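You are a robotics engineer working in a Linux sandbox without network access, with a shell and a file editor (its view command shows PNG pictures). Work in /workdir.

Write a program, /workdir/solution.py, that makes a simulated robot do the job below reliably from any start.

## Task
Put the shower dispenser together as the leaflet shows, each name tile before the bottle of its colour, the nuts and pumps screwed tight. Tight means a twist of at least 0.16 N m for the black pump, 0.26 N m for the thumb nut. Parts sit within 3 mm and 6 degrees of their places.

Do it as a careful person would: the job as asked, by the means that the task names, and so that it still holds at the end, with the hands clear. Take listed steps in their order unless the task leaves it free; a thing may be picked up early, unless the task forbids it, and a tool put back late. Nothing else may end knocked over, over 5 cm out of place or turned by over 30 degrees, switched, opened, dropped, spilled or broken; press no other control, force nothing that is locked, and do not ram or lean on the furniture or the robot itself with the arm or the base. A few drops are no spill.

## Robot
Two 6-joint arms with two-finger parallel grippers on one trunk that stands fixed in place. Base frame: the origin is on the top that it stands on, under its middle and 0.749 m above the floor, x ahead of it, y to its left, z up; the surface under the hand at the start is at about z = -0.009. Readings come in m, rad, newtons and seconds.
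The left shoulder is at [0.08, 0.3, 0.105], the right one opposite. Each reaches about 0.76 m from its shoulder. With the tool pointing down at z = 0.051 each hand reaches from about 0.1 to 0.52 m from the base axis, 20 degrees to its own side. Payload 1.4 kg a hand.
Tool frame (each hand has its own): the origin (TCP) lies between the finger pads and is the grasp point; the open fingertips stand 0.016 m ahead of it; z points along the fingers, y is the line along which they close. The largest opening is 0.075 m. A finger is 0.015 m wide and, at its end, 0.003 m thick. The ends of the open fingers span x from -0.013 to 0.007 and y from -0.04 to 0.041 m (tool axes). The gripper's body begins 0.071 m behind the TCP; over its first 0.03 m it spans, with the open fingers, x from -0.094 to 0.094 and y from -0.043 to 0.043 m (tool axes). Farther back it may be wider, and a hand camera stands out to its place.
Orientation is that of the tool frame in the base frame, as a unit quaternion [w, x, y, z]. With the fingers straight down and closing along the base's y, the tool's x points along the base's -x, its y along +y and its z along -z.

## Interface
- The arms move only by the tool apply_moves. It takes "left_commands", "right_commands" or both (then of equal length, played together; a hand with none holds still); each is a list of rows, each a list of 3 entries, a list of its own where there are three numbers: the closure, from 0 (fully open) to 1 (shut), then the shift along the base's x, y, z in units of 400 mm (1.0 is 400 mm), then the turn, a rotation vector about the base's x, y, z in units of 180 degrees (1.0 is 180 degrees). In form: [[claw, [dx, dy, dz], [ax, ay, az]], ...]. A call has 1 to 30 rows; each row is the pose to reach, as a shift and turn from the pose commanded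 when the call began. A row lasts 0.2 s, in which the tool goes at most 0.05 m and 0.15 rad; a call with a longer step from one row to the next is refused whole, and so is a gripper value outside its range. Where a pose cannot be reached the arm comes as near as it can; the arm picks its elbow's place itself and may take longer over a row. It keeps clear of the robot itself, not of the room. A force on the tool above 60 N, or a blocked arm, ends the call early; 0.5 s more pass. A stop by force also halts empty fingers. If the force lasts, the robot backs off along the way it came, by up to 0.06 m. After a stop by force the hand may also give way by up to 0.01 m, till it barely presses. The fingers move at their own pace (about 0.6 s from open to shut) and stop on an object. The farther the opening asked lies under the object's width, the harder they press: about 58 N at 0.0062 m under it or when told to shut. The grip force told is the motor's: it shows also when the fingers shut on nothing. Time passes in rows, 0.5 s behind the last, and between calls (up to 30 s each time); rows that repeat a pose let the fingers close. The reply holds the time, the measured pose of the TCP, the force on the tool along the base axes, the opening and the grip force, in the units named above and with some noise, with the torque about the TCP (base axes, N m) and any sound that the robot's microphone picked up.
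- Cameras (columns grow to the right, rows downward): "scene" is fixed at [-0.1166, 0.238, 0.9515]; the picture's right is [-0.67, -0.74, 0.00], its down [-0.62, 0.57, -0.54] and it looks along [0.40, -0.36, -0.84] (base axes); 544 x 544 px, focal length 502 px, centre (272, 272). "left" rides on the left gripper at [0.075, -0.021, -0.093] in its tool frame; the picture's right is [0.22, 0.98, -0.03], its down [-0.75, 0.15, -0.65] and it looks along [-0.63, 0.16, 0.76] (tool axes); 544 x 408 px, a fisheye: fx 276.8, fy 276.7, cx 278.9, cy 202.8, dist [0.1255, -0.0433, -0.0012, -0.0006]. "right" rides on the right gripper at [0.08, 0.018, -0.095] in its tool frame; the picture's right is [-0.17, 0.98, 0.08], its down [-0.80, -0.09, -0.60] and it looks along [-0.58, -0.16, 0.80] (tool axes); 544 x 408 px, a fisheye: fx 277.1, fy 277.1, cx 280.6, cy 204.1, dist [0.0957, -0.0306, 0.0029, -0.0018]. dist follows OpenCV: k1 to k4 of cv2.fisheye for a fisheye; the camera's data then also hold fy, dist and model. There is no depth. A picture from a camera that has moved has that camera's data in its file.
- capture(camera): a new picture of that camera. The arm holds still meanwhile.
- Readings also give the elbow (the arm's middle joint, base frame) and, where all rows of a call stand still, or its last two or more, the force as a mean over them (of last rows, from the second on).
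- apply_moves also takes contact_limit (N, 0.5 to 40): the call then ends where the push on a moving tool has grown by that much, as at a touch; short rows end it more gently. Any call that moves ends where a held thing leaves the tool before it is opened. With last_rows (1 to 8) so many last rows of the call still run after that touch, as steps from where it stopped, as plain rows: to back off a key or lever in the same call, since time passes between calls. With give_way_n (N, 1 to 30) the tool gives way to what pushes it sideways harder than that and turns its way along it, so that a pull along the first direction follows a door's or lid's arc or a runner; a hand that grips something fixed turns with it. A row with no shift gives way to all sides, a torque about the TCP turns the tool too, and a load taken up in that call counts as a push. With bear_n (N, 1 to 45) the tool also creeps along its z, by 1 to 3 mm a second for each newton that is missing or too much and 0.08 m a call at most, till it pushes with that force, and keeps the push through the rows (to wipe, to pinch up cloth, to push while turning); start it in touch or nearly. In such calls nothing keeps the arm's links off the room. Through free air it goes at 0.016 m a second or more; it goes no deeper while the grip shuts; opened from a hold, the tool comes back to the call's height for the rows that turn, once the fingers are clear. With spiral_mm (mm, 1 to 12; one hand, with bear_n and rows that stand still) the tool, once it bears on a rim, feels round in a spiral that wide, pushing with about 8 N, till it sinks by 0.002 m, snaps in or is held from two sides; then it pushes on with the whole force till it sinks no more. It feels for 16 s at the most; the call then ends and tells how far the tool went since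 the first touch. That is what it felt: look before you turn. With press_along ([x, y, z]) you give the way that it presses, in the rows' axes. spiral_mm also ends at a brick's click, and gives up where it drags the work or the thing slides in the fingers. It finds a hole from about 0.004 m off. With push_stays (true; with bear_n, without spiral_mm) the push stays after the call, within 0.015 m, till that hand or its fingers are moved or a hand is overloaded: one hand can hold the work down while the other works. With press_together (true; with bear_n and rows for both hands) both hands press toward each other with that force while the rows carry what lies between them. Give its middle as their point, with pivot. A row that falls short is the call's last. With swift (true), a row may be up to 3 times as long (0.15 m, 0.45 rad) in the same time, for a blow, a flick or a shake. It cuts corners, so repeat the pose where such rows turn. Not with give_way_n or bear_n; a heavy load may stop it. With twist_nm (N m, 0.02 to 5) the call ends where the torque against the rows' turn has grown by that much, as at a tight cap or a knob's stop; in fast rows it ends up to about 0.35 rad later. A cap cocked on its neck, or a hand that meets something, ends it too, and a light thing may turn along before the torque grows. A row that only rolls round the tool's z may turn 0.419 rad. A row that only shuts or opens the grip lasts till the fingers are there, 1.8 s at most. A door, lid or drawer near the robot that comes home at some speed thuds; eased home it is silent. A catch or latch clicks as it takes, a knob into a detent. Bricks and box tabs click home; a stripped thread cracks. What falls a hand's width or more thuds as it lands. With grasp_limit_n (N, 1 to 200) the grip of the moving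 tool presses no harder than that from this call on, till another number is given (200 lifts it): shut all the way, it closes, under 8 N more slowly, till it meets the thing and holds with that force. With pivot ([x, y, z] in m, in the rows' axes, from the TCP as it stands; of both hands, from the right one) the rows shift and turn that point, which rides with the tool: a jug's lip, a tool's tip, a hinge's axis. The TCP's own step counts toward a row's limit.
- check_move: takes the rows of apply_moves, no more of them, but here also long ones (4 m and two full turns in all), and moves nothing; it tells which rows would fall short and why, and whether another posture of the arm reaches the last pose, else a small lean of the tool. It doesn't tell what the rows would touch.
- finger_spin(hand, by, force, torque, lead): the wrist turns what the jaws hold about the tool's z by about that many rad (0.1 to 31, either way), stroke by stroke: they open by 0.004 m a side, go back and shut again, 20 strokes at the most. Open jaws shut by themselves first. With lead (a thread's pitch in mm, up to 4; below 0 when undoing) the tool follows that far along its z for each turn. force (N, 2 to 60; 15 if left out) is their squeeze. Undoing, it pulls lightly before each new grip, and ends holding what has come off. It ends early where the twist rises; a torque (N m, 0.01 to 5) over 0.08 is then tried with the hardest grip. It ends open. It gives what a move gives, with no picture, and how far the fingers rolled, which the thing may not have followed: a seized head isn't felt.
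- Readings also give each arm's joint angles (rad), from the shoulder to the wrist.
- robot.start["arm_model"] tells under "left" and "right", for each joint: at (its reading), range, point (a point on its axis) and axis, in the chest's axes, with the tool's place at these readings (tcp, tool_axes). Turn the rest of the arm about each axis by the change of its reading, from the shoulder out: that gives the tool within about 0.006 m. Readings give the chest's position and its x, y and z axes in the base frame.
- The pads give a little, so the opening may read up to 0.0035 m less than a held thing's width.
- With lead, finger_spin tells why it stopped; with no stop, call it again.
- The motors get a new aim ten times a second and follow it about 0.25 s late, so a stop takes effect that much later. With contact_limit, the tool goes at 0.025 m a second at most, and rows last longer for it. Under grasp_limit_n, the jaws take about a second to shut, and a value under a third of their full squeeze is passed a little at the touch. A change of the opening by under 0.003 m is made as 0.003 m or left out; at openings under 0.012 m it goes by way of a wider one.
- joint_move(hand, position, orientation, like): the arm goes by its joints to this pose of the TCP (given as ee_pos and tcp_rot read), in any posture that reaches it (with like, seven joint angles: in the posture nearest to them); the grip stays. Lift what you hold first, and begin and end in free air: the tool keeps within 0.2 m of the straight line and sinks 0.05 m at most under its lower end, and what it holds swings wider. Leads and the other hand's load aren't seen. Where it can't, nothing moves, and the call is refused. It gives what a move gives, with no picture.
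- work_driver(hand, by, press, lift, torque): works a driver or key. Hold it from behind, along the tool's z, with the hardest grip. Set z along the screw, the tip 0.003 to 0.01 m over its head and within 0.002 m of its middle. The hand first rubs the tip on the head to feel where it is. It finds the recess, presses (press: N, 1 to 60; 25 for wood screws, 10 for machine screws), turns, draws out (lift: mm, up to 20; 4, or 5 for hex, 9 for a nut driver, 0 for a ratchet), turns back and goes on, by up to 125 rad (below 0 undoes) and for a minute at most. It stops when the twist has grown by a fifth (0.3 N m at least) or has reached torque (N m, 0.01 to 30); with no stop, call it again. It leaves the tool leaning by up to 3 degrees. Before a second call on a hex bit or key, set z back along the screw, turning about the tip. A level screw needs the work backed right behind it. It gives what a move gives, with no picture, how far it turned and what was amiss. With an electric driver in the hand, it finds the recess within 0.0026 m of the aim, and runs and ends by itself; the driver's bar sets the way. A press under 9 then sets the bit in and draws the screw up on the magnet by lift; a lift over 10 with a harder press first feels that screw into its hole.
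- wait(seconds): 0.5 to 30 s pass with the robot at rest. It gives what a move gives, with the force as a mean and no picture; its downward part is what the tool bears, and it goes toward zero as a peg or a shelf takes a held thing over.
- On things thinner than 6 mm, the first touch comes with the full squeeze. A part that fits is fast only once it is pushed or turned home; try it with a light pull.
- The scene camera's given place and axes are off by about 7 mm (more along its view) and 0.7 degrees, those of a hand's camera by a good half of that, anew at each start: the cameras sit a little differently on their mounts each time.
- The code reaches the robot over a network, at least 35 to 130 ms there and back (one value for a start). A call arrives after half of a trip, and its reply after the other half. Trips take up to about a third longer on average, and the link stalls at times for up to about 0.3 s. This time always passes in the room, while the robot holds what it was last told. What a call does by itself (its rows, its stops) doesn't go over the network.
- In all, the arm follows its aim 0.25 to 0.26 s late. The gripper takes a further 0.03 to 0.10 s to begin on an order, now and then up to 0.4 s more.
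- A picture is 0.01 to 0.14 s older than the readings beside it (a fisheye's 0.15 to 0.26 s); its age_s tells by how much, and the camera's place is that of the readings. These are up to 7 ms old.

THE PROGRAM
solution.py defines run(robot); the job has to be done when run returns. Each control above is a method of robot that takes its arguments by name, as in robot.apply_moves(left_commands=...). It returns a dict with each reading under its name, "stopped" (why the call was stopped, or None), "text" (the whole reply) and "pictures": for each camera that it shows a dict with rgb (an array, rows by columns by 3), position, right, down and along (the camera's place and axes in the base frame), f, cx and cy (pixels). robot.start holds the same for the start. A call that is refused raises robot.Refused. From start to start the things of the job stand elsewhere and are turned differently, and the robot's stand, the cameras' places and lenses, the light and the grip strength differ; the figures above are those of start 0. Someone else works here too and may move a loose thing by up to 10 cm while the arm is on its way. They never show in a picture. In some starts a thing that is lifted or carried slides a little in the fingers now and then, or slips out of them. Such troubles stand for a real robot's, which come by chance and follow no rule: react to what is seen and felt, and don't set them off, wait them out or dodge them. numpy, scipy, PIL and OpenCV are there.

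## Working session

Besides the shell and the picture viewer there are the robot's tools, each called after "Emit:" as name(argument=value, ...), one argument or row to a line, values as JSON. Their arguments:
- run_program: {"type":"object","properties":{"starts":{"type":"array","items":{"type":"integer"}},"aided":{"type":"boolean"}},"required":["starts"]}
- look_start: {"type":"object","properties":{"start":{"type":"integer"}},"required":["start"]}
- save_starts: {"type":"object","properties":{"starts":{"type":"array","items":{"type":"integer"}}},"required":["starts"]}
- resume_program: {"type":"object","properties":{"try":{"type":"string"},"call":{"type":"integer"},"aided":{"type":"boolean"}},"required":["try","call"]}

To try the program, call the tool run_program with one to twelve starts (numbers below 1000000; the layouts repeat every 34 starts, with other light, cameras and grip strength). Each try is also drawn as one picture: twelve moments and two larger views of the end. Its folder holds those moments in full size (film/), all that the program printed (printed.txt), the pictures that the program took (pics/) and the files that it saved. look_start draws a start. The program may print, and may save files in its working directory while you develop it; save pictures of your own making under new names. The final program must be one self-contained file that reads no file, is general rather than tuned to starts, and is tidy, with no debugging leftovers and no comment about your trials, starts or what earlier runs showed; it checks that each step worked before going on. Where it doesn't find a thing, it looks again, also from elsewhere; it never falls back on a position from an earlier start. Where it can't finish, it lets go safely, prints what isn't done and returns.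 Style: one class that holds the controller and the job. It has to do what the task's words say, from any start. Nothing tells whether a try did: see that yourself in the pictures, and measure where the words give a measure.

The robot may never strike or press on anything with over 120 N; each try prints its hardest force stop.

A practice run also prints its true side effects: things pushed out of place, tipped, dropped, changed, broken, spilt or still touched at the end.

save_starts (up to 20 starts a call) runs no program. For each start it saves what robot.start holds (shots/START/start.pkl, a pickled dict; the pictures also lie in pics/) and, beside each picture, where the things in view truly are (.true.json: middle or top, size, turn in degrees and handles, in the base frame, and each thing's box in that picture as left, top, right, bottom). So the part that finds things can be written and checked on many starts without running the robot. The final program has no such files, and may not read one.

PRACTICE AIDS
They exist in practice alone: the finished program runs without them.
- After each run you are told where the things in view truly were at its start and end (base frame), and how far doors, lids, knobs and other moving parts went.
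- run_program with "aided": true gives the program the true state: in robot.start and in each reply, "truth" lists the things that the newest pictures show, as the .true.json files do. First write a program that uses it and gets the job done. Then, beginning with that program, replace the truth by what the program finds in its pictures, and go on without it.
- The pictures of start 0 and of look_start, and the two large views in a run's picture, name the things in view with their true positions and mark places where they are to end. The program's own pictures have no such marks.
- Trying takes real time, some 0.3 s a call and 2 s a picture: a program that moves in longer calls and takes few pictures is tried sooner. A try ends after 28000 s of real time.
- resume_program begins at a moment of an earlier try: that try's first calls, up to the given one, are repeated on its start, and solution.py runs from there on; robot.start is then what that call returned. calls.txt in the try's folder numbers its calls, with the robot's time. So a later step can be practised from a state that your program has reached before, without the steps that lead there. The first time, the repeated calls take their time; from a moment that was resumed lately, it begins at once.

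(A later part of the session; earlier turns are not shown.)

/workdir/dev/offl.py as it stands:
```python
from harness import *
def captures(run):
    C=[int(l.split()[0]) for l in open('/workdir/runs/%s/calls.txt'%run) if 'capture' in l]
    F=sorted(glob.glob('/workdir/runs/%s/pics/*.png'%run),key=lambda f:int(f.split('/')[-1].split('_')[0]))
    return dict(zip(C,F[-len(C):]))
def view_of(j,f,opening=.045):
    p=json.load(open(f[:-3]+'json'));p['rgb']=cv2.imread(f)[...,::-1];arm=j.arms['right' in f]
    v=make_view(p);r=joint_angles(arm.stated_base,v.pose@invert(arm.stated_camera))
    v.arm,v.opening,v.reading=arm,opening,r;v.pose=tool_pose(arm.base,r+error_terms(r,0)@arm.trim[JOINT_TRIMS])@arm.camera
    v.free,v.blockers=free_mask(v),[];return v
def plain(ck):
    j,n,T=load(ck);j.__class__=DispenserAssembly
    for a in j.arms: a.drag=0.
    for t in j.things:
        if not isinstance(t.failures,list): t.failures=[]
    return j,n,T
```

```bash
cd /workdir && cat dev/harness.py dev/t_neck.py dev/ed.py build.py lg.sh
```

```text
from core import *
import traceback
class Rec:
    """robot proxy: counts calls, logs them to log.txt, keeps truth"""
    def __init__(s,r,n=0): s.r=r;s.start=r.start;s.Refused=r.Refused;s.n=n;s.T={};s.f=open('log.txt','a',buffering=1);s.note(r.start);s.clock=0
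    def note(s,o):
        for t in o.get('truth') or []:
            for k in list(s.T):
                if k[0]==t['name'] and (t['name'] not in('black pump','thumb nut') or length(np.array(k[1])-t['centre'])<.02):
                    if length(np.array(k[1])-t['centre'])>.004 and any(w in k[0] for w in('holder','rest','leaflet','stand')): s.log('   MOVED',k[0],k[1],t['centre'],'call',s.n)
                    del s.T[k]
        for t in o.get('truth') or []: s.T[t['name'],tuple(t['centre'])]=t
        if 'truth' in o: s.now=o['truth']
    def log(s,*a): print(*a,file=s.f)
    def __getattr__(s,k):
        def f(**kw):
            if os.path.exists('/workdir/STOP'): raise SystemExit
            s.n+=1
            try: o=getattr(s.r,k)(**kw)
            except s.Refused as e: s.log('   #%d REFUSED'%s.n,k,e);raise
            s.note(o);s.clock=o.get('clock',s.clock)
            x=[l for l in o.get('text','').split('\n') if l and not l.startswith(('left_','right_','clock','chest','left joints','right joints'))]
            x=[l for l in x if k!='capture' and not (l.startswith('Ran ') and len(l)<22) and 'joints allow' not in l and 'torque grew' not in l]
            if x: s.log('   #%d'%s.n,k,' | '.join(x)[:400])
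            F=max(length(np.array(o.get(a+'_contact_force',[0.]))) for a in('left','right'))
            if F>14: s.log('   FORCE %.0f call %d'%(F,s.n))
            return o
        return f
def fmt(g): return '[%s | %s]'%(' '.join('%.1f'%x for x in g[:3]*1e3),' '.join('%.1f'%x for x in g[3:]/DEG))
class Job(DispenserAssembly):
    quick=False
    def log(s,*a): s.robot.log('%d t%.0f'%(s.robot.n,s.robot.clock),*a)
    def save(s,tag,extra=None):
        r=s.robot;s.robot=None;s.reply={k:v for k,v in s.reply.items() if k!='pictures'};s.extra=extra
        pickle.dump((s,r.n,r.T),open('ck_%04d_%s.pkl'%(r.n,tag),'wb'));s.robot=r;s.extra=None
    def shot(s,view,things,tag):
        im=gam(cv2.resize(np.ascontiguousarray(view.rgb[...,::-1]),None,fx=1.5,fy=1.5,interpolation=cv2.INTER_CUBIC))
        for th in things:
            t=outline(view,th.shape,th.pose,s.besides(th))
            for p,a in zip(t.pixels,agreement(t)): cv2.circle(im,tuple(np.round((1.5*p+.25)*4).astype(int)),4,(0,int(255*a),int(255*(1-a))),-1,cv2.LINE_AA,2)
        cv2.imwrite('o_%04d_%s.jpg'%(s.robot.n,tag),im)
    def off(s,th):
        T=[t for t in getattr(s.robot,'now',[]) if KEY[th.kind] in t['name']]
        if not T: return ''
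        t=min(T,key=lambda t:length(centre_of(th)[:2]-t['centre'][:2]));return 'true off %.0f tilt %.0f/%.0f'%(1e3*length(centre_of(th)[:2]-t['centre'][:2]),t['tilt'],np.arccos(min(th.pose[2,2],1))/DEG)
    def refit(s,views,thing,*a,**k):
        p=thing.pose;r=super().refit(views,thing,*a,**k)
        if 0<len(views)<4:
            s.log('refit%d'%len(views),thing.kind,'%.2f'%r,fmt(gap(p,thing.pose)),s.off(thing))
            for i,v in enumerate(views):
                if len(views)==1 or r<.5: s.shot(v,[thing],'refit%d'%i)
        return r
    def see_held(s,arm,views,*a):
        p=arm.part.pose;r=super().see_held(arm,views,*a);T=invert(arm.tool);s.log('held %.2f'%r,fmt(gap(T@p,T@arm.part.pose)))
        for v,tag in zip(views,('held','side')): s.shot(v,[t for t in s.things if t is s.stand or t.seat is not None or t is arm.part],tag)
        return r
    def fit_stand(s,views,*a):
        r=super().fit_stand(views,*a);s.log('stand%d %.2f n%d'%(len(views),r.share,r.count),fmt(gap(s.stand.pose,r.pose)),'z %.1f'%(r.pose[2,3]*1e3))
        if r.share<.3 and r.count>60: p=s.stand.pose;s.set_stand(r.pose);s.shot(views[0],[t for t in s.things if t is s.stand or t.seat is not None],'stand');s.set_stand(p)
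        return r
    def settle(s,arm,goal,tolerance=.001,point=0*Z,*a):
        n=s.robot.n;P=shift(*point);g=gap(goal@P,arm.tool@P);super().settle(arm,goal,tolerance,point,*a);s.log('settle',s.robot.n-n,fmt(g),'->',fmt(gap(goal@P,arm.tool@P)))
    def send(s,arm,aims,**k):
        q=arm.q;r=super().send(arm,aims,**k);who=sys._getframe(1).f_code.co_name
        if who=='follow': who=sys._getframe(2).f_code.co_name
        if who in('settle','dip','glide'): pickle.dump((who,arm.name,arm.part.kind if arm.part else '',q,np.array(aims[-2]),np.array(aims[-1]),arm.q,s.sag(arm,q),s.robot.n),open('pulses.pkl','ab'))
        return r
    def over(s,arm,seat,tag,fresh=True):
        if fresh and s.robot.T: s.look(arm)
        s.log(tag,fmt(gap(seat,invert(s.stand.pose)@arm.part.pose)),s.truth(KEY[arm.part.kind],seat))
    def sight(s,arm,seat,*a):
        h=s.height_over(arm,seat)
        if arm.part.kind in THREADS: s.save('sight',seat)
        super().sight(arm,seat,*a);s.over(arm,seat,'OVER kin %.1f'%(h*1e3),False);s.pecks+=1
    pecks=0
    def peck(s,arm,seat,mouth,*a):
        s.pecks=0;r=super().peck(arm,seat,mouth,*a);s.log('PECK',arm.part.kind,'mouth %.1f'%(mouth*1e3),s.pecks,r);return r
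    def insert(s,arm,*a):
        r=super().insert(arm,*a)
        if not r: s.log('RETRY',arm.part.kind)
        return r
    def take(s,m,*a):
        s.log('take' if hasattr(m,'angle') else 'TAKE',m.part.kind,m.arm.name,'cost %.1f lean %.0f w%.0f'%(m.cost,np.arctan2(m.grip[2,0],-m.grip[2,2])/DEG,m.width*1e3),m.part.pose[:3,3],'angle %.0f'%(m.angle/DEG) if hasattr(m,'angle') else 'spot %s'%m.spot[:2,3] if m.spot is not None else '')
        if not hasattr(m,'angle'): s.save('take',m)
        super().take(m,*a);s.log('width %.1f of %.1f'%(m.arm.opening*1e3,m.width*1e3))
    def stroke(s,m):
        r=super().stroke(m);s.log('stroke',m.part.kind,'%.2f'%(m.part.turned/2/np.pi),'RESISTED'*r,s.truth(KEY[m.part.kind],m.part.seat));return r
    def screw(s,part):
        if s.quick and part.kind=='nut':
            m=s.plan_stroke(part);s.stroke(m);s.stroke(m);part.tight=True;return
        super().screw(part);s.log('TIGHT',part.kind,'%.2f'%(part.turned/2/np.pi))
    def confirm(s,part):
        seat=part.seat
        try: super().confirm(part)
        finally: s.log('SEATED' if part.seat is not None else 'UNSEATED',s.truth(KEY[part.kind],seat),'want foot %.0f'%(1e3*(seat[2,3]+part.shape.low[2])))
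    patience=3;mishaps=0
    def complete(s,kind):
        s.mishaps=0
        try: super().complete(kind)
        except (TimeoutError,RuntimeError):
            s.log('GIVEUP',kind)
            if kind in('bottle','bar'): raise RuntimeError('gave up')
            s.free_hands()
    def relocate_stand(s):
        s.mishaps+=1
        if s.mishaps>=s.patience: raise TimeoutError
        super().relocate_stand()
    def advance(s,kind):
        try: super().advance(kind)
        except Exception as e: s.log('MISHAP',kind,e,'@',' '.join(f.name for f in traceback.extract_tb(e.__traceback__) if f.filename.endswith('sol.py')));s.save('mishap');raise
    def free_hands(s):
        try: super().free_hands()
        except Exception as e: s.log('MISHAP free',e);s.save('mishap');raise
    def search(s,views,kind,*a):
        n=s.missing(kind);super().search(views,kind,*a)
        if n and (s.missing(kind) or s.stocked): s.log('SEARCH',kind,len(views),'missing',n,'->',s.missing(kind))
        if n and s.stocked: s.save('search',views)
    stocked=False
    def take_stock(s):
        super().take_stock();s.stocked=True;s.save('stock');s.log('STOCK s=%.3f cpu %.0f'%(s.scale,time.process_time()),s.order,report(s,list(s.robot.T.values())) if s.robot.T else '')
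    def run(s):
        try: super().run()
        finally: s.log('END cpu %.0f'%time.process_time(),{k:s.left_to_do(k) for k in SEATS if s.left_to_do(k)});s.save('end')
    def truth(s,name,seat):
        """true pose in the true stand's frame (mm), relative to the seat"""
        T=list(s.robot.T.values());st=[t for t in T if 'stand' in t['name']];N=[t for t in getattr(s.robot,'now',[]) if name in t['name']]
        if not st or not N: return ''
        st=st[0];S=invert(shift(*st['centre'][:2],st['foot_top_z'][0])@turn('z',st['yaw']*DEG)@shift(*seat[:2,3]));P=lambda t:apply(S,np.array([t['centre']]))[0,:2]
        t=min(N,key=lambda t:length(P(t)));return '%s (%.0f %.0f) foot %.0f yaw %.0f tilt %.0f'%(t['name'].replace('name ',''),*P(t)*1e3,1e3*(t['foot_top_z'][0]-st['foot_top_z'][0]),t['yaw']-st['yaw'],t['tilt'])
def load(ck): return pickle.load(open(sorted(glob.glob('/workdir/runs/'+ck))[0],'rb'))
def begin(robot,ck=None):
    if ck is None: return Job(Rec(robot))
    j,n,T=load(ck);j.robot=Rec(robot,n);j.robot.T=T
    return j
from offl import *
import copy
def sights(run,kind='pump',hmax=.03):
    C=captures(run)
    for ck in sorted(glob.glob('/workdir/runs/%s/ck_*sight*'%run)):
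        j,n0,T=plain(ck[len('/workdir/runs/'):]);seat=j.extra;arm=[a for a in j.arms if a.part][0]
        if arm.part.kind!=kind or j.height_over(arm,seat)>hmax: continue
        views=[]
        for c,a in zip((n0+1,n0+2),[e for e in(arm,j.other(arm)) if not j.parked(e)]):
            v=view_of(j,C[c],a.opening);v.pose=a.tool@a.camera;v.blockers=[hand_of(j.other(a))];views.append(v)
        yield j,n0,arm,seat,views
def old(j,arm,seat,views,mark):
    j.set_stand(j.see_stand(views[:1],mark))
    for v in views[1:]: v.pose=j.stand.pose@invert(j.see_stand([v],mark))@v.pose
    j.see_held(arm,views,1)
def base(j,arm,views):
    f=lambda v:j.fit_stand([v],j.stand.pose,(.006,.003,.002,.001)).pose
    j.set_stand(f(views[0]))
    for v in views[1:]: v.pose=j.stand.pose@invert(f(v))@v.pose
    j.see_held(arm,views,1)
def neck(j,views,mark,only):
    sh=mark.shape
    if only: sh=make_shape([(sh.solids,sh.edges[sh.edges[:,2]>BODY_Z*j.scale+.001])])
    j.set_stand(fit_outline(views,sh,mark.pose,flat(.001,0,.0003),(.002,.001),j.besides(mark)).pose@invert(mark.seat))
def joint(j,arm,seat,views,mark): base(j,arm,views);neck(j,views,mark,0)
def joint_n(j,arm,seat,views,mark): base(j,arm,views);neck(j,views,mark,1)
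def rel(j,arm,seat,views,mark,only=0):
    base(j,arm,views);p=arm.part
    for v in views[1:]: v.pose=p.pose@invert(fit_outline([v],p.shape,p.pose,flat(.0005,0,.0005),(.002,.001),j.besides(p)).pose)@v.pose
    neck(j,views,mark,only)
def rel_n(*a): rel(*a,1)
def none(j,arm,seat,views,mark): base(j,arm,views)
if __name__=='__main__':
  R=[];M=(none,old,joint,joint_n,rel,rel_n)
  for run in sys.argv[1:]:
    for j,n,arm,seat,views in sights(run):
        h=j.height_over(arm,seat)/j.scale
        if h>.0135: continue
        mark=min(j.fitted('bottle'),key=lambda b:abs(b.seat[0,3]-seat[0,3]));st=(j.stand.pose,arm.grasp,arm.part.pose,[v.pose for v in views]);row=[]
        for f in M:
            j.set_stand(st[0]);arm.grasp,arm.part.pose=st[1:3]
            for v,p in zip(views,st[3]): v.pose=p
            f(j,arm,seat,views,mark);g=gap(seat,invert(j.stand.pose)@arm.part.pose);row.append(g[:2]*1e3)
        R.append((h<.006,row));print(run[4:],n,len(views),'IN ' if h<.006 else 'out',' '.join('(%4.1f %4.1f)'%tuple(r) for r in row),'tilt %.1f'%(length(g[3:5])/DEG))
  I=np.array([r[0] for r in R]);D=length(np.array([r[1] for r in R]))
  for k,f in enumerate(M): print(f.__name__,'in rms %.2f'%np.sqrt((D[I,k]**2).mean()),'out<1.2: %d/%d'%((D[~I,k]<1.2).sum(),(~I).sum()),'AUC %.2f'%(D[I,k][:,None]<D[~I,k]).mean())
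def sub(f,a,b):
    f='/workdir/src/'+f+'.py' if '/' not in f else f
    s=open(f).read();assert s.count(a)==1,(f,a,s.count(a));open(f,'w').write(s.replace(a,b))
def meth(f,name,new):
    """replace a method or function by new text"""
    import re
    f='/workdir/src/'+f+'.py' if '/' not in f else f
    s=open(f).read();m=re.search(r'^( *)def %s\('%name,s,re.M);assert m,name
    e=re.search(r'^ {0,%d}\S'%len(m.group(1)),s[m.end():].split('\n',1)[1],re.M)
    end=len(s) if not e else s.index('\n',m.end())+1+e.start()
    old=s[m.start():end];tail=old[len(old.rstrip('\n')):]
    open(f,'w').write(s[:m.start()]+(new.strip('\n')+tail if new else '')+s[end:])
"""python build.py -> dev/sol.py (the final program); `python build.py final` also copies it to solution.py"""
import glob,sys,re
parts=[open(f).read().strip('\n') for f in sorted(glob.glob('/workdir/src/*.py'))]
s=''
for p in parts: s+=('' if not s else '\n\n' if p.startswith('    ') else '\n\n\n')+p
s+='\n';compile(s,'sol','exec')
open('/workdir/dev/sol.py','w').write(s)
if 'final' in sys.argv: open('/workdir/solution.py','w').write(s)
print(s.count('\n'),'lines; long:',[i+1 for i,l in enumerate(s.split('\n')) if len(l)>120])
# lg.sh RUN_startK [from-call] [to-call] [exclude-regex]
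awk -v a=${2:-0} -v b=${3:-99999} '{ if ($1+0>0) n=$1+0; if (n>=a && n<=b) print }' /workdir/runs/$1/log.txt | grep -v "${4:-zzzz}" | sed 's/out of reach, approached as far as the arm can//; s/-0\.0\b/0/g; s/\b0\.0\b/0/g' | cut -c1-150
```

```bash
cd /workdir && cat src/40_finding.py; cat dev/offl.py; sed -n 1,40p src/35_calibration.py
```

```text
# ---------------------------------------------------------------- finding things

def flat(across, turning, up=0.0005, tipping=0.0):
    """Spread of a pose for fit_outline."""
    return np.diag([across, across, up, tipping, tipping, turning])


def paint(mask, points, value):
    """Fill the points' hull in a mask of the table map."""
    cells = (points[:, 1::-1] - [MAP_Y[0], MAP_X[0]]) / CELL
    cv2.fillConvexPoly(mask, cv2.convexHull(cells.astype(np.int32)), value)


def bare_area(table, things):
    """A mask of the map: the table less what stands on it."""
    area = np.full((len(MAP_X), len(MAP_Y)), table is None, np.uint8)
    if table:
        paint(area, corners_of(table)[0], 1)
    for corners in itertools.chain(*map(corners_of, things)):
        if corners[:, 2].min() < 0.02 and corners[:, 2].max() > 0.0135:
            paint(area, corners, 0)
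    return cv2.erode(area, np.ones((5, 5), np.uint8))


def mosaic(views, height, blockers):
    """The detail of all views, laid over each other on the table map raised to the given height."""
    total = np.zeros((len(MAP_X), len(MAP_Y), 3), np.float32)
    count = np.zeros(total.shape[:2], np.float32)
    solids = [corners for thing in blockers for corners in corners_of(thing) if corners[:, 2].max() > height + 0.02]
    for view in views:
        pixels, seen = map_pixels(view, height)
        eye = view.pose[:3, 3]
        for corners in solids:
            drop = np.clip(eye[2] - corners[:, 2:], 0.05, eye[2] - height)
            paint(seen, eye + (corners - eye) * (eye[2] - height) / drop, 0)
        detail = np.log(view.rgb + np.float32(15))
        detail -= cv2.blur(detail, (31, 31))
        cv2.accumulate(sample(detail, pixels), total, seen)
        count += seen
    return total / (count[..., None] + 1)


def peaks_of(scores, count):
    """Rows and columns of the highest scores that lie apart."""
    for _ in range(count):
        cell = cv2.minMaxLoc(scores)[3]
        cv2.circle(scores, cell, 10, 0, -1)
        yield cell[::-1]


def plan_view(shape, rest):
    """Height of the resting shape's main outline from above, and its points, directions and contrasts."""
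    above = Record(pose=shift(0.01, 0.02, 20) @ turn("x", np.pi), focal=1, centre=1, bend=[1], free=np.ones((3, 3)),
                   blockers=[])
    trace = outline(above, shape, rest)
    points = apply(rest, trace.points)
    level = np.abs(points[:, 2] - points[:, 2:]) < 0.009
    chosen = np.flatnonzero(level[level.sum(1).argmax()])
    chosen = chosen[np.linspace(0, len(chosen) - 1, min(len(chosen), 60)).astype(int)]
    directions = np.arctan2(-trace.normals[chosen, 1], trace.normals[chosen, 0])
    return points[chosen, 2].mean(), points[chosen], directions, trace.contrast[chosen]


def likely_poses(views, shape, rest, yaws, area, blockers, count):
    """The poses on the table, within the area (a mask of the map), that fit the pictures best."""
    height, points, directions, contrasts = plan_view(shape, rest)
    detail = mosaic(views, height, blockers)
    along_x, along_y = (cv2.Sobel(detail, -1, dx, 1 - dx, scale=0.25) for dx in (0, 1))
    rows, columns = np.nonzero(area)
    top, bottom, left, right = rows.min(), rows.max() + 1, columns.min(), columns.max() + 1
    pad = int(length(points).max() / CELL) + 2

    @functools.cache
    def response(sector, contrast):
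        cosine, sine = math.cos(sector * np.pi / 8), math.sin(sector * np.pi / 8)
        across, along = cosine * along_x + sine * along_y, cosine * along_y - sine * along_x
        if any(contrast):
            across, along = (cv2.transform(slope, -np.array([contrast])) for slope in (across, along))
        else:
            across, along = (np.sqrt(cv2.transform(slope ** 2, np.ones((1, 3)))) for slope in (across, along))
        strength = cv2.dilate(np.maximum(across - np.abs(along), 0), None) ** 2
        return np.pad((255 * strength / (strength + 0.07 ** 2)).astype(np.uint8), pad)

    best = np.zeros((bottom - top, right - left), np.float32)
    best_yaw = np.zeros_like(best)
    sides = (directions * 2 / np.pi).round().astype(int) % 4
    for yaw in np.arange(*yaws, 2.5 / pad):
        cells = (apply(turn("z", yaw), points)[:, :2] / CELL).round().astype(int) + pad
        sectors = ((directions + yaw) * 8 / np.pi).round() % np.where(contrasts.any(1), 16, 8)
        sums = [np.full(best.shape, 1 + 40 * n, np.uint16) for n in np.bincount(sides)]
        for (i, j), side, sector, contrast in zip(cells, sides, sectors, contrasts):
            sums[side] += response(sector, tuple(contrast))[top + i:bottom + i, left + j:right + j]
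        score = np.prod(sums, 0, np.float32)
        best_yaw[score > best] = yaw
        np.maximum(best, score, out=best)
    best *= area[top:bottom, left:right]
    return [shift(MAP_X[top + i], MAP_Y[left + j]) @ turn("z", float(best_yaw[i, j])) @ rest
            for i, j in peaks_of(best, count)]


def poses_by_darkness(views, shape, rest, yaws, area, blockers, count):
    """The like for a black thing: its first solid lies on one of the darkest spots, and all turns are tried."""
    darkness = -cv2.GaussianBlur(mosaic(views, rest[2, 3], blockers).max(-1), (0, 0), 3) * area
    for i, j in peaks_of(darkness, count):
        poses = shift(MAP_X[i], MAP_Y[j]) @ turn("z", np.arange(*yaws, 0.26)) @ rest @ shift(*-shape.solids[0, :3])
        near = best_views(views, Record(shape=shape, pose=poses[0]), blockers, 5)
        yield max((fit_outline(near, shape, pose, flat(0.004, 0.15, 0.003, 0.1), (0.008, 0.005), blockers)
                   for pose in poses), key=lambda fit: fit.share).pose


def best_views(views, thing, blockers, count=7):
    """The views that show most of the thing from nearby."""
    points = apply(thing.pose, thing.shape.edges[::9, :3])
    worth = [in_sight(v, points, blockers).mean() / length(v.pose[:3, 3] - centre_of(thing)) for v in views]
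    return [views[n] for n in np.argsort(worth)[::-1][:count] if worth[n]]


def fit_leaflet(views, table, blockers):
    """The best fit of the leaflet, which stands in the far half of the table."""
    guesses = [make_thing("leaflet", table.pose @ shift(x, y, 0.007) @ turn("x", LEAFLET_SLOPE))
               for x, y in zip(*grid(np.linspace(-0.18, 0.18, 7), (0.1, 0.15, 0.2, 0.25)))]
    return max((fit_outline(best_views(views, guess, blockers), guess.shape, guess.pose, flat(0.04, 0.15, 0.002, 0.005),
                            (0.06, 0.04, 0.03, 0.02, 0.01, 0.006), blockers, 0.05) for guess in guesses),
               key=lambda fit: fit.share)


def best_roll(views, thing, blockers):
    """The thing's pose, turned about its own axis to where it fits the views best."""
    poses = thing.pose @ turn("z", np.arange(0, 360, 12) * DEG)
    return max(poses, key=lambda pose: sum((agreement(outline(v, thing.shape, pose, blockers)) - 0.25).sum()
                                           for v in views))


def colours_at(views, points, blockers):
    seen = [sample(view.rgb, project(view, points))[in_sight(view, points, blockers)] for view in views]
    return np.vstack(seen + [(0, 0, 0)]) + 3.0


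def name_up(views, tile, blockers):
    """The pose of a tile that lies flat, turned round if its lettering is not in its upper half."""
    stripes = np.linspace((-0.7, 1, 0), (0.7, 1, 0), 9) + np.outer((0.26, 0.5, 0.74), Z)[:, None]
    low, middle, high = (colours_at(views, apply(tile.pose, s * tile.shape.high), blockers).mean() for s in stripes)
    turned = abs(low - middle) > abs(high - middle)
    return tile.pose @ shift(z=tile.shape.high[2] * turned) @ turn("y", np.pi * turned)


def redness_at(views, points, blockers):
    """A number that is high for orange, near zero for cream and low for teal."""
    red, green, _ = colours_at(views, points, blockers).T
    return np.median(np.log(red / green))


def redness_of(views, thing, blockers):
    points = thing.shape.centre + np.array([(-0.4, 0, 0.2), (0, 0, 0.25), (0.4, 0, 0.2)]) * thing.shape.high
    return redness_at(views, apply(thing.pose, points), blockers)


def colour_order(views, leaflet, blockers):
    """For teal, cream and orange, the place (0 to 2 from the left) that step 2 of the leaflet gives it."""
    spots = apply(leaflet.pose, LEAFLET_BOTTLES * leaflet.shape.high)
    return np.argsort([redness_at(views, spot[None], blockers) for spot in spots])
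from harness import *
def captures(run):
    C=[int(l.split()[0]) for l in open('/workdir/runs/%s/calls.txt'%run) if 'capture' in l]
    F=sorted(glob.glob('/workdir/runs/%s/pics/*.png'%run),key=lambda f:int(f.split('/')[-1].split('_')[0]))
    return dict(zip(C,F[-len(C):]))
def view_of(j,f,opening=.045):
    p=json.load(open(f[:-3]+'json'));p['rgb']=cv2.imread(f)[...,::-1];arm=j.arms['right' in f]
    v=make_view(p);r=joint_angles(arm.stated_base,v.pose@invert(arm.stated_camera))
    v.arm,v.opening,v.reading=arm,opening,r;v.pose=tool_pose(arm.base,r+error_terms(r,0)@arm.trim[JOINT_TRIMS])@arm.camera
    v.free,v.blockers=free_mask(v),[];return v
def plain(ck):
    j,n,T=load(ck);j.__class__=DispenserAssembly
    for a in j.arms: a.drag=0.
    for t in j.things:
        if not isinstance(t.failures,list): t.failures=[]
    return j,n,T
# ---------------------------------------------------------------- calibration

CELL = 0.002
MAP_X, MAP_Y = np.arange(-0.2, 0.8, CELL), np.arange(-0.92, 0.92, CELL)


def map_pixels(view, height):
    """Where each cell of the table map, raised to the given height, lies in the picture."""
    x, y = np.meshgrid(MAP_X[::4] + 1.5 * CELL, MAP_Y[::4] + 1.5 * CELL, indexing="ij")
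    points = np.stack([x, y, np.full_like(x, height)], -1)
    ray = view.pose[:3, 3] - points
    layers = np.dstack([project(view, points), length(ray) / ray[..., 2]]).astype(np.float32)
    layers = cv2.resize(layers, (len(MAP_Y), len(MAP_X)))
    pixels = np.ascontiguousarray(layers[..., :2])
    return pixels, sample(view.free, pixels, cv2.INTER_NEAREST) * (layers[..., 2] < 2.2)


def table_pattern(view):
    """The faint pattern of the table as seen from above, and where a whole patch of it shows."""
    pixels, seen = map_pixels(view, 0)
    grey = sample(np.log(cv2.cvtColor(view.rgb, cv2.COLOR_RGB2GRAY).astype(np.float32) + 8), pixels)
    detail = cv2.GaussianBlur(grey, (0, 0), 0.7) - cv2.GaussianBlur(grey, (0, 0), 3)
    usable = cv2.erode(seen * (np.abs(detail) < 0.11), np.ones((27, 27), np.uint8))
    return np.clip(128 + 1000 * detail, 0, 255).astype(np.uint8), usable[::12, ::12].copy()


def patch_offset(patch, window):
    """How far from the window's middle the patch fits, or None if that isn't clear."""
    scores = cv2.matchTemplate(window, patch, cv2.TM_CCOEFF_NORMED)
    _, best, _, (column, row) = cv2.minMaxLoc(scores)
    near = scores[row - 1:row + 2, column - 1:column + 2]
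    if best < 0.7 or near.shape != (3, 3):
        return None
    mixed = (near[0, 2] + near[2, 0] - near[0, 0] - near[2, 2]) / 4
    sharpness = np.array([[3 * best - near[:, 1].sum(), mixed], [mixed, 3 * best - near[1].sum()]])
    if np.linalg.eigvalsh(sharpness)[0] < 0.04:
        return None
    fine = np.linalg.solve(sharpness, [near[2, 1] - near[0, 1], near[1, 2] - near[1, 0]]) / 2
    return fine + [row, column] - len(scores) // 2
```

```bash
cd /workdir && cp -r src data/src_036 && ./lg.sh 035_start3 0 99999 "stand\|held\|settle\|refit\|width" | head -150
```

```text
136 t344 TAKE bottle right cost 1.2 lean -20 w50 [ 0.448 -0.116 -0.   ] 
148 t373 OVER kin 32.5 [2.4 2.8 31.4 | 0 -1.6 0.1] teal bottle (3 3) foot 38 yaw -91 tilt 3
151 t376 OVER kin 29.1 [-0.2 2.2 29.2 | -0.4 -1.6 0.7] teal bottle (1 2) foot 36 yaw -90 tilt 3
163 t393 OVER kin 12.1 [-1.8 -2.1 12.0 | -2.5 -1.7 0.8] teal bottle (1 -0) foot 20 yaw -90 tilt 1
163 t393 PECK bottle mouth 21.0 1 True
171 t409 SEATED teal bottle (-0 1) foot 8 yaw -90 tilt 0 want foot 8
171 t409 TAKE bottle left cost 1.3 lean -20 w50 [0.253 0.369 0.001] 
181 t434 OVER kin 34.7 [-1.3 -0.8 35.4 | 0.4 0.3 0.1] orange bottle (-0 -2) foot 42 yaw 91 tilt 0
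183 t435 OVER kin 28.7 [2.0 0.3 28.1 | 0 0.4 -0.6] orange bottle (3 -0) foot 35 yaw 91 tilt 0
189 t444 OVER kin 8.8 [-0.4 -0.2 8.9 | -0.8 1.8 0] orange bottle (2 -0) foot 15 yaw 91 tilt 1
189 t444 PECK bottle mouth 21.0 1 True
198 t462 SEATED orange bottle (1 -1) foot 8 yaw 91 tilt 0 want foot 8
198 t462 TAKE bottle left cost 2.7 lean 30 w50 [0.437 0.288 0.001] 
208 t495 OVER kin 36.9 [-0.3 1.9 38.0 | 0.5 -0.3 0.2] cream bottle (0 0) foot 44 yaw 91 tilt 1
210 t497 OVER kin 30.0 [0.9 0.9 29.3 | -0.1 -0.1 0.6] cream bottle (2 0) foot 35 yaw 91 tilt 0
217 t507 OVER kin 12.4 [-0.6 -0.8 11.9 | -0.7 1.0 0.4] cream bottle (1 0) foot 18 yaw 91 tilt 1
217 t507 PECK bottle mouth 21.0 1 True
225 t520 SEATED cream bottle (0 0) foot 8 yaw 91 tilt 0 want foot 8
231 t532 TAKE bar right cost 6.4 lean 10 w40 [ 0.202 -0.092  0.015] 
242 t562 OVER kin 39.3 [1.9 0.1 38.6 | 0 -0.2 0.1] locking bar (2 -1) foot 157 yaw 180 tilt 0
244 t563 OVER kin 35.0 [1.3 -3.0 34.8 | -1.0 -0.2 0] locking bar (1 -3) foot 153 yaw 180 tilt 2
251 t574 OVER kin 14.1 [-0.3 1.0 14.1 | -2.7 -1.3 0.1] locking bar (0 1) foot 130 yaw 181 tilt 3
251 t574 PECK bar mouth 27.2 1 True
252 t574 OVER kin 14.1 [-0.4 1.0 14.2 | -2.7 -1.3 0.2] locking bar (0 1) foot 130 yaw 181 tilt 3
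264 t591 OVER kin 4.4 [1.1 -0.7 3.8 | -3.4 -1.7 -0.2] locking bar (1 -1) foot 119 yaw 180 tilt 4
264 t591 PECK bar mouth 16.8 1 True
272 t603 SEATED locking bar (0 -2) foot 119 yaw 180 tilt 0 want foot 119
284 t633 TAKE nut left cost 1.6 lean -20 w27 [ 0.139 -0.113 -0.001] 
299 t663 MISHAP nut something keeps the fingers from the nut @ advance take
313 t693 TAKE nut left cost 1.8 lean -20 w27 [ 0.139 -0.113  0.001] 
328 t724 OVER kin 14.1 [-5.0 -3.5 13.4 | -0.5 0.9 0.1] thumb nut (-4 -5) foot 146 yaw 39 tilt 1
333 t729 OVER kin 13.3 [0.3 0.3 12.9 | 0.2 -0.4 0.9] thumb nut (0 -1) foot 145 yaw 40 tilt 1
341 t739 OVER kin -2.3 [-0.2 0.6 -1.8 | -0.7 0.8 0.9] thumb nut (-1 -1) foot 131 yaw 40 tilt 0
341 t739 PECK nut mouth 3.6 1 True
349 t757 SEATED thumb nut (-1 -1) foot 131 yaw 40 tilt 0 want foot 133
349 t757 take nut left cost 6.5 lean -30 w27 [0.326 0.046 0.133] angle 120
357 t775 stroke nut 0.33  thumb nut (-1 -1) foot 131 yaw -80 tilt 0
357 t775 take nut left cost 6.5 lean -30 w27 [0.325 0.046 0.133] angle 120
366 t797 stroke nut 0.66  thumb nut (-1 -1) foot 130 yaw 163 tilt 0
366 t797 TAKE nut right cost 2.6 lean 20 w27 [ 0.158 -0.359  0.   ] 
379 t826 OVER kin 16.5 [1.4 -0.2 16.2 | 0.4 0.6 0.2] thumb nut (0 1) foot 149 yaw 86 tilt 0
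382 t828 OVER kin 11.3 [-0.1 -0.9 11.3 | 0.1 0.7 2.3] thumb nut (-1 -0) foot 144 yaw 88 tilt 1
395 t845 OVER kin -1.1 [0.2 0.1 -1.7 | -0.8 0.8 3.6] thumb nut (-1 2) foot 131 yaw 90 tilt 1
395 t845 PECK nut mouth 3.6 1 True
402 t862 SEATED thumb nut (-1 1) foot 131 yaw 90 tilt 0 want foot 133
402 t862 take nut right cost 5.8 lean -20 w27 [ 0.346 -0.226  0.133] angle 120
410 t881 stroke nut 0.33  thumb nut (-1 1) foot 131 yaw -29 tilt 0
410 t881 take nut right cost 5.8 lean -20 w27 [ 0.345 -0.227  0.133] angle 120
419 t902 stroke nut 0.66  thumb nut (-1 1) foot 130 yaw 212 tilt 0
437 t938 TAKE pump right cost 3.7 lean 60 w32 [ 0.15  -0.475  0.021] 
450 t974 OVER kin 112.0 [0.9 0.4 113.1 | 0.2 -0.2 0.1] black pump (-6 -2) foot 159 yaw -65 tilt 1
454 t978 OVER kin 106.6 [2.4 -0.6 106.5 | 0.4 1.4 -0.5] black pump (-5 -2) foot 153 yaw -66 tilt 1
458 t982 OVER kin 88.9 [-3.0 2.3 89.0 | -0.5 -0.1 -0.1] black pump (-10 -0) foot 136 yaw -66 tilt 0
458 t982 PECK pump mouth 99.5 1 True
469 t1005 OVER kin 17.8 [-0.3 1.6 17.7 | 0.6 0.2 -0.6] black pump (-8 -1) foot 64 yaw -66 tilt 0
475 t1013 OVER kin 3.3 [-0.8 1.0 2.5 | -0.5 0.1 -1.1] black pump (-8 -2) foot 49 yaw -66 tilt 1
475 t1013 PECK pump mouth 10.5 1 True
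484 t1036 SEATED black pump (-8 -2) foot 49 yaw -65 tilt 0 want foot 47
484 t1036 take pump right cost 5.5 lean -36 w32 [ 0.336 -0.091  0.136] angle 120
494 t1061 stroke pump 0.33  black pump (-0 7) foot 48 yaw 175 tilt 0
494 t1061 take pump left cost 6.0 lean -36 w32 [ 0.336 -0.09   0.136] angle 108
503 t1085 stroke pump 0.62  black pump (7 -3) foot 47 yaw 67 tilt 0
503 t1085 take pump right cost 6.0 lean -36 w32 [ 0.336 -0.091  0.135] angle 108
513 t1110 stroke pump 0.92  black pump (-5 -6) foot 47 yaw -40 tilt 0
513 t1110 take pump right cost 6.4 lean -70 w32 [ 0.335 -0.09   0.134] angle 96
525 t1136 stroke pump 1.18  black pump (-5 6) foot 46 yaw 224 tilt 0
525 t1136 take pump right cost 6.4 lean -60 w32 [ 0.336 -0.09   0.134] angle 96
534 t1159 stroke pump 1.45  black pump (6 5) foot 45 yaw 130 tilt 0
534 t1159 take pump left cost 7.5 lean -36 w32 [ 0.336 -0.09   0.132] angle 84
546 t1187 stroke pump 1.67  black pump (5 -5) foot 44 yaw 46 tilt 0
546 t1187 take pump right cost 7.1 lean -48 w32 [ 0.335 -0.091  0.132] angle 96
555 t1210 stroke pump 1.94  black pump (-6 -5) foot 43 yaw -49 tilt 0
555 t1210 take pump right cost 6.5 lean -60 w32 [ 0.335 -0.09   0.131] angle 108
564 t1231 stroke pump 2.23  black pump (-3 8) foot 42 yaw 203 tilt 0
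564 t1231 take pump right cost 6.4 lean -48 w32 [ 0.336 -0.089  0.131] angle 108
576 t1257 stroke pump 2.32 RESISTED black pump (1 8) foot 42 yaw 171 tilt 0
576 t1257 take pump left cost 6.8 lean -36 w32 [ 0.336 -0.091  0.132] angle 108
591 t1284 stroke pump 2.34 RESISTED black pump (2 7) foot 42 yaw 167 tilt 0
595 t1292 SEATED black pump (2 7) foot 42 yaw 167 tilt 0 want foot 42
595 t1292 TIGHT pump 2.34
595 t1292 TAKE pump right cost 4.2 lean -70 w32 [ 0.473 -0.343  0.017] 
610 t1331 OVER kin 112.6 [-1.5 1.2 112.8 | 2.0 -0.9 0.2] black pump (-9 1) foot 157 yaw -88 tilt 2
613 t1333 OVER kin 107.6 [0.1 -0.8 107.7 | 0.9 -0.7 -0.4] black pump (-8 -2) foot 154 yaw -88 tilt 1
617 t1337 OVER kin 89.3 [-4.0 2.1 88.7 | 0 -2.1 -0.1] black pump (-11 0) foot 134 yaw -88 tilt 2
617 t1337 PECK pump mouth 99.5 1 True
629 t1360 OVER kin 18.7 [-0.1 -1.8 18.8 | 0.8 -0.3 0.1] black pump (-8 -3) foot 66 yaw -88 tilt 0
635 t1367 OVER kin 2.5 [0 1.6 2.4 | 0.8 0.7 -2.0] black pump (-8 0) foot 49 yaw -90 tilt 1
635 t1367 PECK pump mouth 10.5 1 True
644 t1388 SEATED black pump (-8 -1) foot 49 yaw -88 tilt 0 want foot 47
644 t1388 take pump right cost 5.4 lean -36 w32 [ 0.334 -0.012  0.135] angle 120
655 t1412 stroke pump 0.33  black pump (3 6) foot 48 yaw 152 tilt 0
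655 t1412 take pump left cost 5.3 lean -48 w32 [ 0.333 -0.011  0.135] angle 120
667 t1440 stroke pump 0.66  black pump (4 -7) foot 47 yaw 33 tilt 0
667 t1440 take pump right cost 9.4 lean -36 w32 [ 0.334 -0.012  0.135] angle 60
678 t1465 stroke pump 0.82  black pump (-4 -8) foot 47 yaw -26 tilt 0
678 t1465 take pump left cost 6.4 lean -48 w32 [ 0.334 -0.011  0.133] angle 96
689 t1491 stroke pump 1.08  black pump (-7 3) foot 46 yaw 238 tilt 0
689 t1491 take pump left cost 6.0 lean -48 w32 [ 0.334 -0.012  0.134] angle 120
698 t1515 stroke pump 1.41  black pump (6 3) foot 45 yaw 119 tilt 0
698 t1515 take pump right cost 6.0 lean -36 w32 [ 0.335 -0.011  0.132] angle 132
709 t1543 stroke pump 1.77  black pump (-2 -8) foot 44 yaw -12 tilt 0
709 t1543 take pump left cost 6.1 lean -48 w32 [ 0.332 -0.009  0.13 ] angle 120
721 t1572 stroke pump 2.10  black pump (-7 4) foot 43 yaw 229 tilt 0
721 t1572 take pump left cost 6.0 lean -48 w32 [ 0.334 -0.011  0.132] angle 120
734 t1600 stroke pump 2.35 RESISTED black pump (4 6) foot 42 yaw 142 tilt 0
734 t1600 take pump left cost 5.9 lean -48 w32 [ 0.334 -0.011  0.132] angle 132
744 t1619 stroke pump 2.35 RESISTED black pump (5 6) foot 42 yaw 143 tilt 0
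748 t1626 SEATED black pump (5 6) foot 42 yaw 143 tilt 0 want foot 42
748 t1626 TIGHT pump 2.35
748 t1626 TAKE pump right cost 14.7 lean -130 w5 [ 0.313 -0.326  0.029] spot [ 0.458 -0.005]
795 t1726 TAKE pump left cost 3.1 lean -70 w32 [ 0.458 -0.006  0.014] 
814 t1767 OVER kin 113.3 [-3.4 -1.6 114.3 | -0.8 0.7 0.1] black pump (-8 3) foot 160 yaw 218 tilt 1
817 t1769 OVER kin 107.9 [1.2 0.4 108.0 | -0.5 0.9 -0.1] black pump (-4 7) foot 153 yaw 218 tilt 1
821 t1774 OVER kin 89.9 [4.8 1.9 90.8 | -0.7 1.4 0.1] black pump (-1 8) foot 136 yaw 218 tilt 2
821 t1774 PECK pump mouth 99.5 1 True
833 t1799 OVER kin 20.2 [0.5 0.8 18.2 | 1.1 -1.0 0.8] black pump (-4 7) foot 65 yaw 218 tilt 1
842 t1810 OVER kin 10.6 [2.9 -0.3 10.2 | 1.3 -2.0 0.3] black pump (-2 5) foot 57 yaw 218 tilt 1
857 t1832 OVER kin 1.3 [0 -0.3 2.5 | 1.6 -0.9 -0.7] black pump (-5 5) foot 50 yaw 217 tilt 1
857 t1832 PECK pump mouth 10.5 2 True
865 t1853 SEATED black pump (-4 6) foot 49 yaw 217 tilt 0 want foot 47
865 t1853 take pump right cost 5.9 lean -48 w32 [ 0.332 -0.167  0.137] angle 108
   #886 apply_moves right hand : row 6 (row 6: joint 4 at its end (1 is at the shoulder); short by 0.005 m and 0 rad)
887 t1895 stroke pump 0.30  black pump (7 3) foot 48 yaw 112 tilt 0
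887 t1895 take pump right cost 6.7 lean -36 w32 [ 0.331 -0.168  0.136] angle 132
897 t1919 stroke pump 0.66  black pump (-3 -8) foot 47 yaw -19 tilt 0
897 t1919 take pump left cost 9.2 lean -48 w32 [ 0.33  -0.168  0.134] angle 72
910 t1949 stroke pump 0.86  black pump (-7 -0) foot 47 yaw 270 tilt 0
910 t1949 take pump right cost 5.6 lean -48 w32 [ 0.324 -0.17   0.134] angle 120
919 t1974 stroke pump 1.19  black pump (4 7) foot 46 yaw 152 tilt 0
919 t1974 take pump left cost 9.7 lean -48 w32 [ 0.323 -0.168  0.132] angle 72
932 t2004 stroke pump 1.38  black pump (8 -1) foot 45 yaw 80 tilt 0
932 t2004 take pump right cost 5.8 lean -48 w32 [ 0.324 -0.171  0.134] angle 120
941 t2030 stroke pump 1.71  black pump (-5 -6) foot 44 yaw -39 tilt 0
941 t2030 take pump right cost 6.2 lean -48 w32 [ 0.323 -0.17   0.131] angle 120
950 t2052 stroke pump 2.04  black pump (-3 7) foot 43 yaw 201 tilt 0
950 t2052 take pump right cost 6.9 lean -48 w32 [ 0.323 -0.17   0.131] angle 96
960 t2075 stroke pump 2.30  black pump (7 3) foot 42 yaw 106 tilt 0
960 t2075 take pump right cost 6.0 lean -36 w32 [ 0.324 -0.169  0.131] angle 132
971 t2097 stroke pump 2.33 RESISTED black pump (7 2) foot 42 yaw 95 tilt 0
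971 t2097 take pump right cost 6.0 lean -36 w32 [ 0.323 -0.169  0.13 ] angle 132
981 t2112 stroke pump 2.35 RESISTED black pump (7 2) foot 42 yaw 92 tilt 0
985 t2122 SEATED black pump (7 2) foot 42 yaw 92 tilt 0 want foot 42
985 t2122 TIGHT pump 2.35
1003 t2156 TAKE tile left cost 2.4 lean -35 w48 [0.203 0.119 0.004] 
1018 t2186 OVER kin 24.7 [-1.8 -4.4 25.4 | 0.4 -0.2 0] cream tile (-2 -6) foot 42 yaw 179 tilt 1
1020 t2188 OVER kin 22.8 [-0.4 1.3 23.2 | 2.5 -0.1 0.3] cream tile (-0 -0) foot 40 yaw 179 tilt 2
1033 t2207 OVER kin 2.3 [0 1.2 1.9 | 2.4 -0.1 0.7] cream tile (-0 -0) foot 18 yaw 179 tilt 2
1033 t2207 PECK tile mouth 12.6 1 True
1041 t2223 SEATED cream tile (-0 1) foot 17 yaw 181 tilt 0 want foot 17
1041 t2223 TAKE tile left cost 3.9 lean -35 w48 [0.211 0.196 0.009] 
```

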